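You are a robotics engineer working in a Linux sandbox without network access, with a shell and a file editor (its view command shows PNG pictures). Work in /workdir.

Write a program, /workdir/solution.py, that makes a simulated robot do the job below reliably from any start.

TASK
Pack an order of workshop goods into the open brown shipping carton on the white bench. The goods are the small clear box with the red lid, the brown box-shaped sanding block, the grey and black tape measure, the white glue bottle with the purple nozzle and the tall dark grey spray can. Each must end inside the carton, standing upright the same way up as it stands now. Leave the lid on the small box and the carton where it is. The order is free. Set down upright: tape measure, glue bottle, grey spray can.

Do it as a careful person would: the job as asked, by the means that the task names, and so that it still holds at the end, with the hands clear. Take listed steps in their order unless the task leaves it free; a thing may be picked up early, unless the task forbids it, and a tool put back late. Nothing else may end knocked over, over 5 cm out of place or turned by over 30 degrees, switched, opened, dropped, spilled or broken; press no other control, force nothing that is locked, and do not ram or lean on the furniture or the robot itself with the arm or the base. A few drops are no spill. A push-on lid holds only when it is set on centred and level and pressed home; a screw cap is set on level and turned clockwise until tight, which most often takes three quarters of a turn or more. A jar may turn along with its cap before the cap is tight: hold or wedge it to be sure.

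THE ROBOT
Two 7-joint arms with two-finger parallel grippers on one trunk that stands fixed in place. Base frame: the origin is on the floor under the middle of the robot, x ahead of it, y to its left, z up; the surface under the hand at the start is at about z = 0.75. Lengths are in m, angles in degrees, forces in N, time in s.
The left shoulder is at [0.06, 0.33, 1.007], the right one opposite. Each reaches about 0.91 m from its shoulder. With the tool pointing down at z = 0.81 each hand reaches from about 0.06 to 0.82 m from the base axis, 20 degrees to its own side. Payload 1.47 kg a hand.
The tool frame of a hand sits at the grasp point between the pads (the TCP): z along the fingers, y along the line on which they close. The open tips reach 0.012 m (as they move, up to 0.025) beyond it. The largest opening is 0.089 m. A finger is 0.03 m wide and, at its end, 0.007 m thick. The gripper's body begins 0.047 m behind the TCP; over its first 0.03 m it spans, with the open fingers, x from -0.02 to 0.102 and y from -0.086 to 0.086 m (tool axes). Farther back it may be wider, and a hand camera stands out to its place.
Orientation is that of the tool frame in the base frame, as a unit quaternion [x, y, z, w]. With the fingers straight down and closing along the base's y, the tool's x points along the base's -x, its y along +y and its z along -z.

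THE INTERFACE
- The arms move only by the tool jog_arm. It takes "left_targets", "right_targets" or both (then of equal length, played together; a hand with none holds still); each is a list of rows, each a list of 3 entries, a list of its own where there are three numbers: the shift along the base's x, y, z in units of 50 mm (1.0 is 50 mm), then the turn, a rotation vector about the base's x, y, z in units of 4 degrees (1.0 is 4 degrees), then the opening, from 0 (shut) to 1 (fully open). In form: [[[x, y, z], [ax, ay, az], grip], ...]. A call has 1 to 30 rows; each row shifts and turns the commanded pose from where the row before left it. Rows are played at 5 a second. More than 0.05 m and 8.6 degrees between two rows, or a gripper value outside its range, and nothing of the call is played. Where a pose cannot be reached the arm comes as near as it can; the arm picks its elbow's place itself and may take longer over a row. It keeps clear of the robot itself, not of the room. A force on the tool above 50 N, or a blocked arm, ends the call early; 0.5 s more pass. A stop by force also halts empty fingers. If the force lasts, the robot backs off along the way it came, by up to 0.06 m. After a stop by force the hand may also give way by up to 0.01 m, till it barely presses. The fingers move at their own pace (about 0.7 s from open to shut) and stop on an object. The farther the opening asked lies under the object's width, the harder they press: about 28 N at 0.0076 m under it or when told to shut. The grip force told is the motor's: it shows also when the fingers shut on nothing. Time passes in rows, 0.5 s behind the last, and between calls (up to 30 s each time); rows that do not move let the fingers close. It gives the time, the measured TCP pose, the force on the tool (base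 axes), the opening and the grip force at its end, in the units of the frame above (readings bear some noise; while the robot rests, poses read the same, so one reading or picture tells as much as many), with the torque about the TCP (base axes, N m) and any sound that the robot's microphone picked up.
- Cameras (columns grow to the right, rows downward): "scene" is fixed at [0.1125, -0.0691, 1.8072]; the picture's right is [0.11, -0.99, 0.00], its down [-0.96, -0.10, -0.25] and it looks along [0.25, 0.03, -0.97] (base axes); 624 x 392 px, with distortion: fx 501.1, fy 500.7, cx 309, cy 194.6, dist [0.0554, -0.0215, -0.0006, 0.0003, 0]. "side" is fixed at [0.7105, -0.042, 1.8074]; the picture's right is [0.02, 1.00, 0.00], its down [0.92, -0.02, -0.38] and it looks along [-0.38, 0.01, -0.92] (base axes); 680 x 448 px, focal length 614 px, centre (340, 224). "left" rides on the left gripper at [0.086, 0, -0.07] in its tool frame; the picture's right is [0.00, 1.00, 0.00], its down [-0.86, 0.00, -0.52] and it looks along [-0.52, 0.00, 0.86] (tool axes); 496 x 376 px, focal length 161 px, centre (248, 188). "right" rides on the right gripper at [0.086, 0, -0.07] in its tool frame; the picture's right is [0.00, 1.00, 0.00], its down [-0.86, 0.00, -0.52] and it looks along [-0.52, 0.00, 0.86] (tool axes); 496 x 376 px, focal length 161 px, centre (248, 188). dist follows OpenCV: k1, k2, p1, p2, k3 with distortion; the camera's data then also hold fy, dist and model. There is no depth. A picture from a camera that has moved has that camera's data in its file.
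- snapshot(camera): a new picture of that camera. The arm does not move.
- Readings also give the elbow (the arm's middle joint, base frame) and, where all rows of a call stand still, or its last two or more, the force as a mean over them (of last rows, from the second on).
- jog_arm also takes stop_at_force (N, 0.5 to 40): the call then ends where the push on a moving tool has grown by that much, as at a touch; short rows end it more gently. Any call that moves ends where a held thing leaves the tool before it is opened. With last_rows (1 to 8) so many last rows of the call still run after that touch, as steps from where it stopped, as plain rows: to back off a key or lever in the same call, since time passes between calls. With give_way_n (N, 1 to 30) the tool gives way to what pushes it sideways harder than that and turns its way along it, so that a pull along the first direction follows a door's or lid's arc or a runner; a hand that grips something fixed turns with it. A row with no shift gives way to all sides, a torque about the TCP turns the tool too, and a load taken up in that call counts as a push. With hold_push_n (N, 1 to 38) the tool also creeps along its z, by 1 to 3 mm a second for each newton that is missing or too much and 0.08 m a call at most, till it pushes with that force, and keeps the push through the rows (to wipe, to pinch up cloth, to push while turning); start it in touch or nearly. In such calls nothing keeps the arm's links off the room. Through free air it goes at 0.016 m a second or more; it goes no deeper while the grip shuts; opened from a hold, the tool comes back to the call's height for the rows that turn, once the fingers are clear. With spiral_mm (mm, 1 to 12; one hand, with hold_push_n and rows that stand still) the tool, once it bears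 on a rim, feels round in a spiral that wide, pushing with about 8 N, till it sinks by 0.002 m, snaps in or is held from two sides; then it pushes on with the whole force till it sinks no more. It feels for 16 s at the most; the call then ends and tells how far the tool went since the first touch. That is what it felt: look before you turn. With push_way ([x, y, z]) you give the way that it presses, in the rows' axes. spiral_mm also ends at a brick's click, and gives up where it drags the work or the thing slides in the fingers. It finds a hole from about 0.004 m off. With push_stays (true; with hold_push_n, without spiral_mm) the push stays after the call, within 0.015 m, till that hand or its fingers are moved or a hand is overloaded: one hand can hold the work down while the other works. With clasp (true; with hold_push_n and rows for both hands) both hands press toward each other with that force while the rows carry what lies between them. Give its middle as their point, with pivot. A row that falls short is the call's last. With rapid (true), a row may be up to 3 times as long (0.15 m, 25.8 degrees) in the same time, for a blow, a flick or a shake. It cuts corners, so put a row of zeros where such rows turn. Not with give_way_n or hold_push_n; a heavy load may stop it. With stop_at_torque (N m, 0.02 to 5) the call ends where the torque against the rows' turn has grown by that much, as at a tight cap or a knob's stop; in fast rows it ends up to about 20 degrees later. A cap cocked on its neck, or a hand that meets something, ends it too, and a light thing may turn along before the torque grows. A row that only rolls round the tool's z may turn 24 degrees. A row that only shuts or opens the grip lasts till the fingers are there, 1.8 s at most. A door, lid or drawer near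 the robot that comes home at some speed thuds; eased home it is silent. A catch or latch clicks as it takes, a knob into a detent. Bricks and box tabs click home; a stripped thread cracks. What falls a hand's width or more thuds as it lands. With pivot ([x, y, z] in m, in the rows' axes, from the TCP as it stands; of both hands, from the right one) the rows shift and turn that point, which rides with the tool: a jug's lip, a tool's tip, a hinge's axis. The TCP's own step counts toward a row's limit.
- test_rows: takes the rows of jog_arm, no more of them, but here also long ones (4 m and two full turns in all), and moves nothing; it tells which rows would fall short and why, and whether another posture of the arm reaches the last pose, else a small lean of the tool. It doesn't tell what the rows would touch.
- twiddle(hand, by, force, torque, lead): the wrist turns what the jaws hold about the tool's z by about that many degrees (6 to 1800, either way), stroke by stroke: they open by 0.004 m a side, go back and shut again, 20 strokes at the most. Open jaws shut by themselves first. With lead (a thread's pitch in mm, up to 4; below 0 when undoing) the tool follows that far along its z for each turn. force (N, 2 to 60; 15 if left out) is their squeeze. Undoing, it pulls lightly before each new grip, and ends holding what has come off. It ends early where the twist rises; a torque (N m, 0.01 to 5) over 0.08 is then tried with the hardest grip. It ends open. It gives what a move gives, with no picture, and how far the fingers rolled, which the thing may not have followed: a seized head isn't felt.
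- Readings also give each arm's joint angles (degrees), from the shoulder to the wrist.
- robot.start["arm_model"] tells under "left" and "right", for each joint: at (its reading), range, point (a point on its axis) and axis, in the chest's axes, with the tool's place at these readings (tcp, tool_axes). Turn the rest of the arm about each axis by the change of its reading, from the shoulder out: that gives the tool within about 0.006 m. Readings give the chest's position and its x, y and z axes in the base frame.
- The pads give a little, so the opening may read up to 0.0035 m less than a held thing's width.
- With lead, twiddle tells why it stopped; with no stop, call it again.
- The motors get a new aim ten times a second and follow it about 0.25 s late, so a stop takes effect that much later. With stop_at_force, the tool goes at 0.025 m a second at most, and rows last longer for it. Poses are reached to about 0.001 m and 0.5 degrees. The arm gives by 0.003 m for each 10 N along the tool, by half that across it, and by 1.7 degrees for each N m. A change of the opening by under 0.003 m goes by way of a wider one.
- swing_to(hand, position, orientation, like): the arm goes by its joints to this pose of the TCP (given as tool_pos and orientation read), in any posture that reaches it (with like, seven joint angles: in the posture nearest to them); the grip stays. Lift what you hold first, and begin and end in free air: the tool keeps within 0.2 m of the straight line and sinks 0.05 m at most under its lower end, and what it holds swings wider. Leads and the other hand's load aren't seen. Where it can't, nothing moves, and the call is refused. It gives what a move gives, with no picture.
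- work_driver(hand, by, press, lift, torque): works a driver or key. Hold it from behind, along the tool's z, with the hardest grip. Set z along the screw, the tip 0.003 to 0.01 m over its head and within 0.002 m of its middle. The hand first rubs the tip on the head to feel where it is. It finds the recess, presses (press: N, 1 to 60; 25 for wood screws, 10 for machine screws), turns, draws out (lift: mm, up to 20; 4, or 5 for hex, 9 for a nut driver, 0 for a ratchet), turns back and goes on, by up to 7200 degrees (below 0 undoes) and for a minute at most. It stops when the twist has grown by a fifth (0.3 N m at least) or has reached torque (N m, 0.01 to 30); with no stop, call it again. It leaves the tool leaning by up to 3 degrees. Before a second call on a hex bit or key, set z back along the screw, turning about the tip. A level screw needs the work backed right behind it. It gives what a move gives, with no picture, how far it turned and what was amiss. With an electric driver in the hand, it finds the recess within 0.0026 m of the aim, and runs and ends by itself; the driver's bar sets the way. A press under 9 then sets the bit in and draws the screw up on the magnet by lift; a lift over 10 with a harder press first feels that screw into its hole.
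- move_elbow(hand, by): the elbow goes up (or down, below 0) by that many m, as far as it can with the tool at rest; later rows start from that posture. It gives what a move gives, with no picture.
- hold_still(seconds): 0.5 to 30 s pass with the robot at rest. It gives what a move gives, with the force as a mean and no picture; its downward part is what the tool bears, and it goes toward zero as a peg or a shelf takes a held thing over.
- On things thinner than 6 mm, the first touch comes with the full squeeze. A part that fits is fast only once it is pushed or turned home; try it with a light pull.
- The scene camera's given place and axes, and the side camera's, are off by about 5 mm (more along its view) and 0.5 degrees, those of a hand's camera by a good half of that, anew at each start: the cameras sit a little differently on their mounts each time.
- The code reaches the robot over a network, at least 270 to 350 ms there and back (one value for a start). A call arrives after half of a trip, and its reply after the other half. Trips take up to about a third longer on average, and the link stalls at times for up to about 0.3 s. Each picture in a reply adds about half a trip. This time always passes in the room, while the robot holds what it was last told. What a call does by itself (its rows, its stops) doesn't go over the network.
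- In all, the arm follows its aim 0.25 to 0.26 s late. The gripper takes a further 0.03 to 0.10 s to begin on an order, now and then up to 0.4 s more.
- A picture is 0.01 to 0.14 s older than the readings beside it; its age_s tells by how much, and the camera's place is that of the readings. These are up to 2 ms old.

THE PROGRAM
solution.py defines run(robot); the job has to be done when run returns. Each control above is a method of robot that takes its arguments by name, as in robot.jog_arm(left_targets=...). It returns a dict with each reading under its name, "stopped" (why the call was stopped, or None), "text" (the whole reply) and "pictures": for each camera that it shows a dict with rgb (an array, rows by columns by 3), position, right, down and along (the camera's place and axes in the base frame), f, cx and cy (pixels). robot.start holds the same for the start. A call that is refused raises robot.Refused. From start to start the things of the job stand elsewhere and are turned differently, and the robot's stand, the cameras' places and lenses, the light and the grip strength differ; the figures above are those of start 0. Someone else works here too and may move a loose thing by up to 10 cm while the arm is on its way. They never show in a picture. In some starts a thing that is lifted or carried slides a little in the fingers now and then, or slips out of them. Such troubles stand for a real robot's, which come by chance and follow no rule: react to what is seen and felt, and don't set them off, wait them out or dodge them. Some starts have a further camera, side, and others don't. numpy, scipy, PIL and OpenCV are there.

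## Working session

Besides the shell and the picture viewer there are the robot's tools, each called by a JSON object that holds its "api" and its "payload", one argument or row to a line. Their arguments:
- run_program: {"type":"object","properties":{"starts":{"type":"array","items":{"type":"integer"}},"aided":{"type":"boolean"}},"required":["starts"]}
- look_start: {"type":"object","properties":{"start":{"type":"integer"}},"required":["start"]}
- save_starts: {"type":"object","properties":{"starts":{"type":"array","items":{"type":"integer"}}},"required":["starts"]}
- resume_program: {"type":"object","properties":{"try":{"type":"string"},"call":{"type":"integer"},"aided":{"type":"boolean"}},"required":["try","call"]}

Start 0 reads:
time: 0.0
left_tool_pos: [0.4348, 0.1577, 1.0319]
left_orientation: [0.0, 1.0, 0.0, 0.0]
left_force: [0.2, 0.3, 0.1]
left_wrist_torque: [-0.04, 0.0, 0.05]
left_width: 0.0889
left_gripper_force: 0.0
left_joint angles: [39.8, -13.2, -13.7, 119.7, -3.2, 73.2, -152.5]
left_elbow: [0.0552, 0.35, 1.3051]
right_tool_pos: [0.3909, -0.248, 1.1048]
right_orientation: [0.001, 1.0, 0.0, 0.001]
right_force: [0.7, 0.0, -0.8]
right_wrist_torque: [0.01, -0.02, -0.03]
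right_width: 0.0891
right_gripper_force: 0.1
right_joint angles: [76.2, -40.0, -41.0, 117.8, -25.1, 94.0, -139.3]
right_elbow: [0.0548, -0.4894, 1.2575]
chest position: [0.0001, 0.0, 1.0072]
chest axes: [[1.0, -0.0002, 0.0], [0.0002, 1.0, 0.0], [0.0, 0.0, 1.0]]
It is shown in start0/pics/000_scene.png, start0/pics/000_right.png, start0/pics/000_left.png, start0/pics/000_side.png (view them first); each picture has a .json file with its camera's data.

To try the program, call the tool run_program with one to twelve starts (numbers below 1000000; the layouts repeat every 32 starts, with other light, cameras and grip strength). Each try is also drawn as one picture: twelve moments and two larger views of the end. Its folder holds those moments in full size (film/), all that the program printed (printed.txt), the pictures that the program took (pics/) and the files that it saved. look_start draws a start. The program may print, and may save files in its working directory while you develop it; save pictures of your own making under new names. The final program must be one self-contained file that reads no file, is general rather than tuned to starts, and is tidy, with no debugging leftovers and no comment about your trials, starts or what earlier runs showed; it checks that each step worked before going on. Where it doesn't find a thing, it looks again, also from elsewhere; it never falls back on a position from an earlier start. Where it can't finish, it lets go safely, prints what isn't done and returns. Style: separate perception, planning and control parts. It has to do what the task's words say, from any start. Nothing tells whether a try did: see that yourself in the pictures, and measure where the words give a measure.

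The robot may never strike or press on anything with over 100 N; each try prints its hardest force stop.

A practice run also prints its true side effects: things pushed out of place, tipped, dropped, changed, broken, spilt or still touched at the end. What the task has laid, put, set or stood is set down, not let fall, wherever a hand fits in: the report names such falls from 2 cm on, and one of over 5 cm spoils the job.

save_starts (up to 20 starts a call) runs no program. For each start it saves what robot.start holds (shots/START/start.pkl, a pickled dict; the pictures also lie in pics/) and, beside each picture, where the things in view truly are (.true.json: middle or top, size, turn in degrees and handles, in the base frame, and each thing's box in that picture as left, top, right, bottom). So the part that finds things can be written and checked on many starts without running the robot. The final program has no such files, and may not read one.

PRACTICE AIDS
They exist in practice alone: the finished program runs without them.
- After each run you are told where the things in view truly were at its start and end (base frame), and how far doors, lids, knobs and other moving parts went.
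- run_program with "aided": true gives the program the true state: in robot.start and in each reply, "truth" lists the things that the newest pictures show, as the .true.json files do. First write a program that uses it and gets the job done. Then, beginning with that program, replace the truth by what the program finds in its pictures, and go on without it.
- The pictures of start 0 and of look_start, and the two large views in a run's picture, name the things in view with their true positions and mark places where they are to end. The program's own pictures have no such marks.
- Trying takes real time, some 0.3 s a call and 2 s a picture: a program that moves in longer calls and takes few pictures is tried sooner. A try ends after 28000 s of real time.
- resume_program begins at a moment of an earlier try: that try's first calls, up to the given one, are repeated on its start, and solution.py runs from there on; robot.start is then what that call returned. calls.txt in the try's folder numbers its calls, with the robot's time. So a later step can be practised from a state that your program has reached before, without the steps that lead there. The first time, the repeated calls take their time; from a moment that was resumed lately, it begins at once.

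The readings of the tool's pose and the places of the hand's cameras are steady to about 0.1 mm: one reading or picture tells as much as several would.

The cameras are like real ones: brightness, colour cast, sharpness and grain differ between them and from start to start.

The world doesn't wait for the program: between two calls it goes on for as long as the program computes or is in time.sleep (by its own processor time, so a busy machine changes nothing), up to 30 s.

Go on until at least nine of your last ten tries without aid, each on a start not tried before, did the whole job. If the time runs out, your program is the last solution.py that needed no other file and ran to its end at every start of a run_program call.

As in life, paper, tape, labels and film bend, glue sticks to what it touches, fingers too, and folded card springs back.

```bash
cd /workdir; ls -laR . | head -50; cat start0/pics/*.json; nproc; free -g; python3 -c "import cv2,scipy,numpy;print(cv2.__version__,scipy.__version__,numpy.__version__)"; pip list 2>/dev/null
```

```text
.:
total 16
drwxr-xr-x  4 agent agent 4096 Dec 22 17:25 .
drwxr-xr-x 22 root  root  4096 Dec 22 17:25 ..
drwxr-xr-x  2 agent agent 4096 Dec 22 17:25 pics
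drwxr-xr-x  3 agent agent 4096 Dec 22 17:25 start0

./pics:
total 8
drwxr-xr-x 2 agent agent 4096 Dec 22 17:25 .
drwxr-xr-x 4 agent agent 4096 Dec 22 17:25 ..

./start0:
total 12
drwxr-xr-x 3 agent agent 4096 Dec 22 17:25 .
drwxr-xr-x 4 agent agent 4096 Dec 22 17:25 ..
drwxr-xr-x 2 agent agent 4096 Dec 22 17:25 pics

./start0/pics:
total 1328
drwxr-xr-x 2 agent agent   4096 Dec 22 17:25 .
drwxr-xr-x 3 agent agent   4096 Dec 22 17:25 ..
-rw-r--r-- 1 agent agent    196 Jan  1  1970 000_left.json
-rw-r--r-- 1 agent agent 262850 Jan  1  1970 000_left.png
-rw-r--r-- 1 agent agent    195 Jan  1  1970 000_right.json
-rw-r--r-- 1 agent agent 271223 Jan  1  1970 000_right.png
-rw-r--r-- 1 agent agent    278 Jan  1  1970 000_scene.json
-rw-r--r-- 1 agent agent 346228 Jan  1  1970 000_scene.png
-rw-r--r-- 1 agent agent    195 Jan  1  1970 000_side.json
-rw-r--r-- 1 agent agent 445517 Jan  1  1970 000_side.png
{"position": [0.3496, 0.1582, 1.1018], "right": [0.001, 1.0, -0.0009], "down": [0.8561, -0.0004, 0.5168], "along": [0.5168, -0.0012, -0.8561], "f": 160.7, "cx": 248.0, "cy": 188.0, "age_s": 0.037}{"position": [0.3042, -0.2488, 1.1737], "right": [0.0024, 1.0, -0.001], "down": [0.855, -0.0016, 0.5186], "along": [0.5185, -0.0021, -0.855], "f": 160.7, "cx": 248.0, "cy": 188.0, "age_s": 0.047}{"position": [0.1125, -0.0691, 1.8072], "right": [0.1059, -0.9944, 0.0], "down": [-0.9636, -0.1027, -0.2468], "along": [0.2454, 0.0261, -0.9691], "f": 501.1, "cx": 309.0, "cy": 194.6, "fy": 500.7, "dist": [0.0554, -0.0215, -0.0006, 0.0003, 0], "model": "radial", "age_s": 0.044}{"position": [0.7105, -0.042, 1.8074], "right": [0.0218, 0.9998, 0.0], "down": [0.9237, -0.0201, -0.3825], "along": [-0.3824, 0.0083, -0.924], "f": 614.0, "cx": 340.0, "cy": 224.0, "age_s": 0.04}2
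               total        used        free      shared  buff/cache   available
Mem:               3           0           3           0           0           3
Swap:              0           0           0
4.12.0 1.16.1 2.3.5
```

View /workdir/start0/pics/000_scene.png

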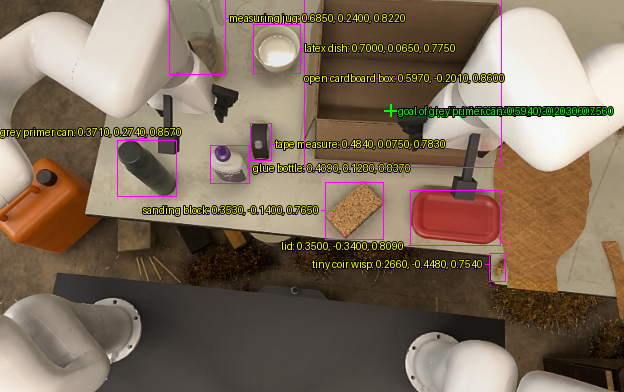

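View /workdir/start0/pics/000_right.png

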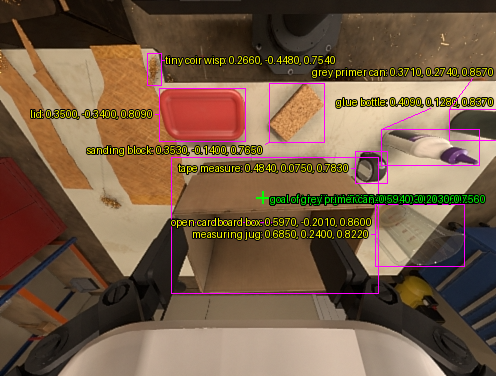

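View /workdir/start0/pics/000_left.png

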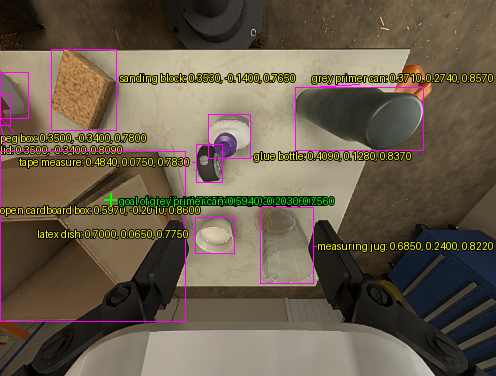

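View /workdir/start0/pics/000_side.png

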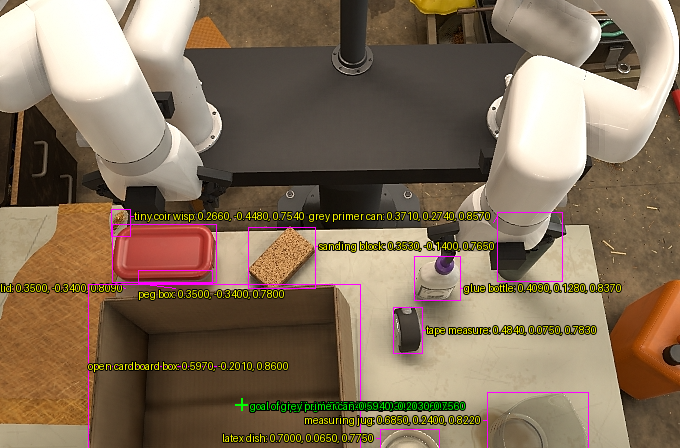

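{"api": "save_starts", "payload": {
  "starts": [0,1,2,3,4,5,6,7,8,9,10,11,12,13,14,15,16,17,18,19]
}}

```text
shots/0: start.pkl, pics/000_scene.true.json, pics/000_right.true.json, pics/000_left.true.json, pics/000_side.true.json
shots/1: start.pkl, pics/000_scene.true.json, pics/000_right.true.json, pics/000_left.true.json, pics/000_side.true.json
start 2: the simulator could not run this start; take another
shots/3: start.pkl, pics/000_scene.true.json, pics/000_right.true.json, pics/000_left.true.json, pics/000_side.true.json
shots/4: start.pkl, pics/000_scene.true.json, pics/000_right.true.json, pics/000_left.true.json, pics/000_side.true.json
shots/5: start.pkl, pics/000_scene.true.json, pics/000_right.true.json, pics/000_left.true.json, pics/000_side.true.json
shots/6: start.pkl, pics/000_scene.true.json, pics/000_right.true.json, pics/000_left.true.json, pics/000_side.true.json
shots/7: start.pkl, pics/000_scene.true.json, pics/000_right.true.json, pics/000_left.true.json, pics/000_side.true.json
shots/8: start.pkl, pics/000_scene.true.json, pics/000_right.true.json, pics/000_left.true.json, pics/000_side.true.json
shots/9: start.pkl, pics/000_scene.true.json, pics/000_right.true.json, pics/000_left.true.json, pics/000_side.true.json
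shots/10: start.pkl, pics/000_scene.true.json, pics/000_right.true.json, pics/000_left.true.json, pics/000_side.true.json
shots/11: start.pkl, pics/000_scene.true.json, pics/000_right.true.json, pics/000_left.true.json, pics/000_side.true.json
shots/12: start.pkl, pics/000_scene.true.json, pics/000_right.true.json, pics/000_left.true.json, pics/000_side.true.json
shots/13: start.pkl, pics/000_scene.true.json, pics/000_right.true.json, pics/000_left.true.json, pics/000_side.true.json
start 14: the simulator could not run this start; take another
shots/15: start.pkl, pics/000_scene.true.json, pics/000_right.true.json, pics/000_left.true.json, pics/000_side.true.json
shots/16: start.pkl, pics/000_scene.true.json, pics/000_right.true.json, pics/000_left.true.json, pics/000_side.true.json
shots/17: start.pkl, pics/000_scene.true.json, pics/000_right.true.json, pics/000_left.true.json, pics/000_side.true.json
shots/18: start.pkl, pics/000_scene.true.json, pics/000_right.true.json, pics/000_left.true.json, pics/000_side.true.json
shots/19: start.pkl, pics/000_scene.true.json, pics/000_right.true.json, pics/000_left.true.json, pics/000_side.true.json
```

```bash
cd /workdir; ls shots/0 shots/0/pics; cat shots/0/pics/000_scene.true.json; echo; python3 -c "
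import pickle
d=pickle.load(open('shots/0/start.pkl','rb'))
for k,v in d.items():
    if k=='pictures':
        for c,p in v.items(): print(c,{a:(b.shape if a=='rgb' else b) for a,b in p.items()})
    else: print(k,repr(v))
"
```

```text
shots/0:
pics
start.pkl

shots/0/pics:
000_left.json
000_left.png
000_left.true.json
000_right.json
000_right.png
000_right.true.json
000_scene.json
000_scene.png
000_scene.true.json
000_side.json
000_side.png
000_side.true.json
{"time_s": 0.0, "things": [{"name": "peg box", "centre": [0.35, -0.34, 0.78], "size": [0.162, 0.09, 0.061], "yaw": -90.0, "tilt": 0, "foot_top_z": [0.75, 0.811]}, {"name": "carton", "top": [0.594, -0.203, 0.756], "size": [0.321, 0.241], "yaw": 92.0}, {"name": "sanding block", "centre": [0.353, -0.14, 0.765], "size": [0.11, 0.062, 0.03], "yaw": 138.0, "tilt": 0, "foot_top_z": [0.75, 0.78], "box": [325, 182, 383, 239]}, {"name": "tape measure", "centre": [0.484, 0.075, 0.783], "size": [0.072, 0.032, 0.067], "yaw": -174.0, "tilt": 1, "foot_top_z": [0.75, 0.817], "box": [250, 123, 271, 160]}, {"name": "glue bottle", "centre": [0.409, 0.128, 0.837], "size": [0.066, 0.042, 0.175], "yaw": -90.0, "tilt": 0, "foot_top_z": [0.75, 0.925], "box": [210, 145, 249, 183]}, {"name": "grey primer can", "centre": [0.371, 0.274, 0.857], "size": [0.052, 0.052, 0.215], "yaw": 56.0, "tilt": 0, "foot_top_z": [0.75, 0.965], "box": [117, 140, 176, 196]}, {"name": "lid", "centre": [0.35, -0.34, 0.809], "size": [0.17, 0.098, 0.017], "yaw": -90.0, "tilt": 0, "foot_top_z": [0.801, 0.818], "box": [410, 190, 500, 245]}, {"name": "open cardboard box", "centre": [0.597, -0.201, 0.86], "size": [0.368, 0.287, 0.22], "yaw": 92.0, "tilt": 0, "foot_top_z": [0.75, 0.97], "box": [304, -6, 501, 167]}, {"name": "measuring jug", "centre": [0.685, 0.24, 0.822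], "size": [0.173, 0.12, 0.145], "yaw": -30.0, "tilt": 0, "foot_top_z": [0.75, 0.895], "handles": [[0.755, 0.2, 0.83]], "box": [169, -6, 225, 74]}, {"name": "latex dish", "centre": [0.7, 0.065, 0.775], "size": [0.104, 0.101, 0.051], "yaw": -90.0, "tilt": 0, "foot_top_z": [0.75, 0.801], "box": [253, 24, 300, 73]}, {"name": "tiny coir wisp", "centre": [0.266, -0.448, 0.754], "corners": [[0.279, -0.45, 0.75], [0.254, -0.443, 0.756], [0.254, -0.446, 0.758], [0.274, -0.454, 0.755]], "top_z": 0.758, "box": [489, 253, 505, 281]}]}
stopped None
text 'time: 0.0\nleft_tool_pos: [0.4348, 0.1577, 1.0319]\nleft_orientation: [0.0, 1.0, 0.0, 0.0]\nleft_force: [0.2, 0.3, 0.1]\nleft_wrist_torque: [-0.04, 0.0, 0.05]\nleft_width: 0.0889\nleft_gripper_force: 0.0\nleft_joint angles: [39.8, -13.2, -13.7, 119.7, -3.2, 73.2, -152.5]\nleft_elbow: [0.0552, 0.35, 1.3051]\nright_tool_pos: [0.3909, -0.248, 1.1048]\nright_orientation: [0.001, 1.0, 0.0, 0.001]\nright_force: [0.7, 0.0, -0.8]\nright_wrist_torque: [0.01, -0.02, -0.03]\nright_width: 0.0891\nright_gripper_force: 0.1\nright_joint angles: [76.2, -40.0, -41.0, 117.8, -25.1, 94.0, -139.3]\nright_elbow: [0.0548, -0.4894, 1.2575]\nchest position: [0.0001, 0.0, 1.0072]\nchest axes: [[1.0, -0.0002, 0.0], [0.0002, 1.0, 0.0], [0.0, 0.0, 1.0]]'
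time 0.0
left_tool_pos [0.4348, 0.1577, 1.0319]
left_orientation [0.0, 1.0, 0.0, 0.0]
left_force [0.2, 0.3, 0.1]
left_wrist_torque [-0.04, 0.0, 0.05]
left_width 0.0889
left_gripper_force 0.0
left_joint angles [39.8, -13.2, -13.7, 119.7, -3.2, 73.2, -152.5]
left_elbow [0.0552, 0.35, 1.3051]
right_tool_pos [0.3909, -0.248, 1.1048]
right_orientation [0.001, 1.0, 0.0, 0.001]
right_force [0.7, 0.0, -0.8]
right_wrist_torque [0.01, -0.02, -0.03]
right_width 0.0891
right_gripper_force 0.1
right_joint angles [76.2, -40.0, -41.0, 117.8, -25.1, 94.0, -139.3]
right_elbow [0.0548, -0.4894, 1.2575]
chest position [0.0001, 0.0, 1.0072]
chest axes [[1.0, -0.0002, 0.0], [0.0002, 1.0, 0.0], [0.0, 0.0, 1.0]]
scene {'position': array([ 0.1125, -0.0691,  1.8072]), 'right': array([ 0.1059, -0.9944,  0.    ]), 'down': array([-0.9636, -0.1027, -0.2468]), 'along': array([ 0.2454,  0.0261, -0.9691]), 'f': 501.1, 'cx': 309.0, 'cy': 194.6, 'fy': 500.7, 'dist': array([ 0.0554, -0.0215, -0.0006,  0.0003,  0.    ]), 'model': 'radial', 'age_s': 0.044, 'rgb': (392, 624, 3)}
right {'position': array([ 0.3042, -0.2488,  1.1737]), 'right': array([ 0.0024,  1.    , -0.001 ]), 'down': array([ 0.855 , -0.0016,  0.5186]), 'along': array([ 0.5185, -0.0021, -0.855 ]), 'f': 160.7, 'cx': 248.0, 'cy': 188.0, 'age_s': 0.047, 'rgb': (376, 496, 3)}
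left {'position': array([0.3496, 0.1582, 1.1018]), 'right': array([ 1.e-03,  1.e+00, -9.e-04]), 'down': array([ 8.561e-01, -4.000e-04,  5.168e-01]), 'along': array([ 0.5168, -0.0012, -0.8561]), 'f': 160.7, 'cx': 248.0, 'cy': 188.0, 'age_s': 0.037, 'rgb': (376, 496, 3)}
side {'position': array([ 0.7105, -0.042 ,  1.8074]), 'right': array([0.0218, 0.9998, 0.    ]), 'down': array([ 0.9237, -0.0201, -0.3825]), 'along': array([-0.3824,  0.0083, -0.924 ]), 'f': 614.0, 'cx': 340.0, 'cy': 224.0, 'age_s': 0.04, 'rgb': (448, 680, 3)}
arm_model {'left': {'at': [39.84, -13.16, -13.67, 119.67, -3.22, 73.16, -152.55], 'range': [[-175.0, 175.0], [-116.0, 118.0], [-175.0, 175.0], [-3.0, 181.0], [-175.0, 175.0], [-95.0, 178.0], [-175.0, 175.0]], 'point': [[0.06, 0.33, 0.0], [0.06, 0.33, 0.0], [0.0088, 0.3727, 0.2853], [0.0549, 0.3504, 0.2969], [0.3676, 0.1928, 0.2717], [0.3676, 0.1928, 0.2717], [0.4351, 0.1578, 0.1747]], 'axis': [[0.0, 0.0, -1.0], [0.6407, 0.7678, 0.0], [0.1749, -0.1459, -0.9737], [0.4459, 0.8935, -0.0538], [-0.8493, 0.4413, 0.2897], [0.4611, 0.8874, 0.0], [0.0, 0.0, 1.0]], 'slides': [False, False, False, False, False, False, False], 'tcp': [0.4351, 0.1578, 0.0249], 'tool_axes': [[-1.0, 0.0001, 0.0], [0.0001, 1.0, 0.0], [0.0, 0.0, -1.0]]}, 'right': {'at': [76.22, -40.01, -41.03, 117.83, -25.13, 94.02, -139.3], 'range': [[-175.0, 175.0], [-116.0, 118.0], [-175.0, 175.0], [-3.0, 181.0], [-175.0, 175.0], [-95.0, 178.0], [-175.0, 175.0]], 'point': [[0.06, -0.33, 0.0], [0.06, -0.33, 0.0], [0.0151, -0.513, 0.2244], [0.0558, -0.4917, 0.2499], [0.3327, -0.2974, 0.3444], [0.3327, -0.2974, 0.3444], [0.3906, -0.248, 0.2475]], 'axis': [[0.0, 0.0, 1.0], [-0.9712, 0.2382, 0.0], [-0.1531, -0.6245, 0.7659], [-0.6129, 0.668, 0.4221], [0.757, 0.6494, 0.0714], [-0.651, 0.7591, -0.0017], [0.0022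, -0.0004, -1.0]], 'slides': [False, False, False, False, False, False, False], 'tcp': [0.3909, -0.2481, 0.0977], 'tool_axes': [[-1.0, 0.0014, -0.0022], [0.0014, 1.0, -0.0004], [0.0022, -0.0004, -1.0]]}}
```

{"api": "save_starts", "payload": {
  "starts": [20,21,22,23,24,25,26,27,28,29,30,31,34,46]
}}

```text
shots/20: start.pkl, pics/000_scene.true.json, pics/000_right.true.json, pics/000_left.true.json, pics/000_side.true.json
shots/21: start.pkl, pics/000_scene.true.json, pics/000_right.true.json, pics/000_left.true.json, pics/000_side.true.json
shots/22: start.pkl, pics/000_scene.true.json, pics/000_right.true.json, pics/000_left.true.json, pics/000_side.true.json
shots/23: start.pkl, pics/000_scene.true.json, pics/000_right.true.json, pics/000_left.true.json, pics/000_side.true.json
shots/24: start.pkl, pics/000_scene.true.json, pics/000_right.true.json, pics/000_left.true.json, pics/000_side.true.json
shots/25: start.pkl, pics/000_scene.true.json, pics/000_right.true.json, pics/000_left.true.json, pics/000_side.true.json
shots/26: start.pkl, pics/000_scene.true.json, pics/000_right.true.json, pics/000_left.true.json, pics/000_side.true.json
shots/27: start.pkl, pics/000_scene.true.json, pics/000_right.true.json, pics/000_left.true.json, pics/000_side.true.json
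shots/28: start.pkl, pics/000_scene.true.json, pics/000_right.true.json, pics/000_left.true.json, pics/000_side.true.json
shots/29: start.pkl, pics/000_scene.true.json, pics/000_right.true.json, pics/000_left.true.json, pics/000_side.true.json
shots/30: start.pkl, pics/000_scene.true.json, pics/000_right.true.json, pics/000_left.true.json, pics/000_side.true.json
shots/31: start.pkl, pics/000_scene.true.json, pics/000_right.true.json, pics/000_left.true.json, pics/000_side.true.json
start 34: the simulator could not run this start; take another
shots/46: start.pkl, pics/000_scene.true.json, pics/000_right.true.json, pics/000_left.true.json, pics/000_side.true.json
```

```bash
cd /workdir; cat > tab.py <<'E'
import json,glob,pickle,os
for s in sorted(int(os.path.basename(p)) for p in glob.glob('shots/*')):
    d=pickle.load(open(f'shots/{s}/start.pkl','rb'))
    th={}
    for f in glob.glob(f'shots/{s}/pics/*.true.json'):
        for t in json.load(open(f))['things']: th[t['name']]=t
    print('==',s,'side' in d, d['left_tool_pos'],d['right_tool_pos'],d['chest position'],d['scene']['position'],d['scene']['rgb'].shape,d['scene']['f'],d['left']['f'],d['left']['rgb'].shape)
    for n,t in th.items():
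        print('   ',n,t.get('centre',t.get('top')),t.get('size'),t.get('yaw'),t.get('foot_top_z'))
E
python3 tab.py | head -150
```

```text
Traceback (most recent call last):
  File "/workdir/tab.py", line 7, in <module>
    print('==',s,'side' in d, d['left_tool_pos'],d['right_tool_pos'],d['chest position'],d['scene']['position'],d['scene']['rgb'].shape,d['scene']['f'],d['left']['f'],d['left']['rgb'].shape)
                                                                                         ~^^^^^^^^^
KeyError: 'scene'
```

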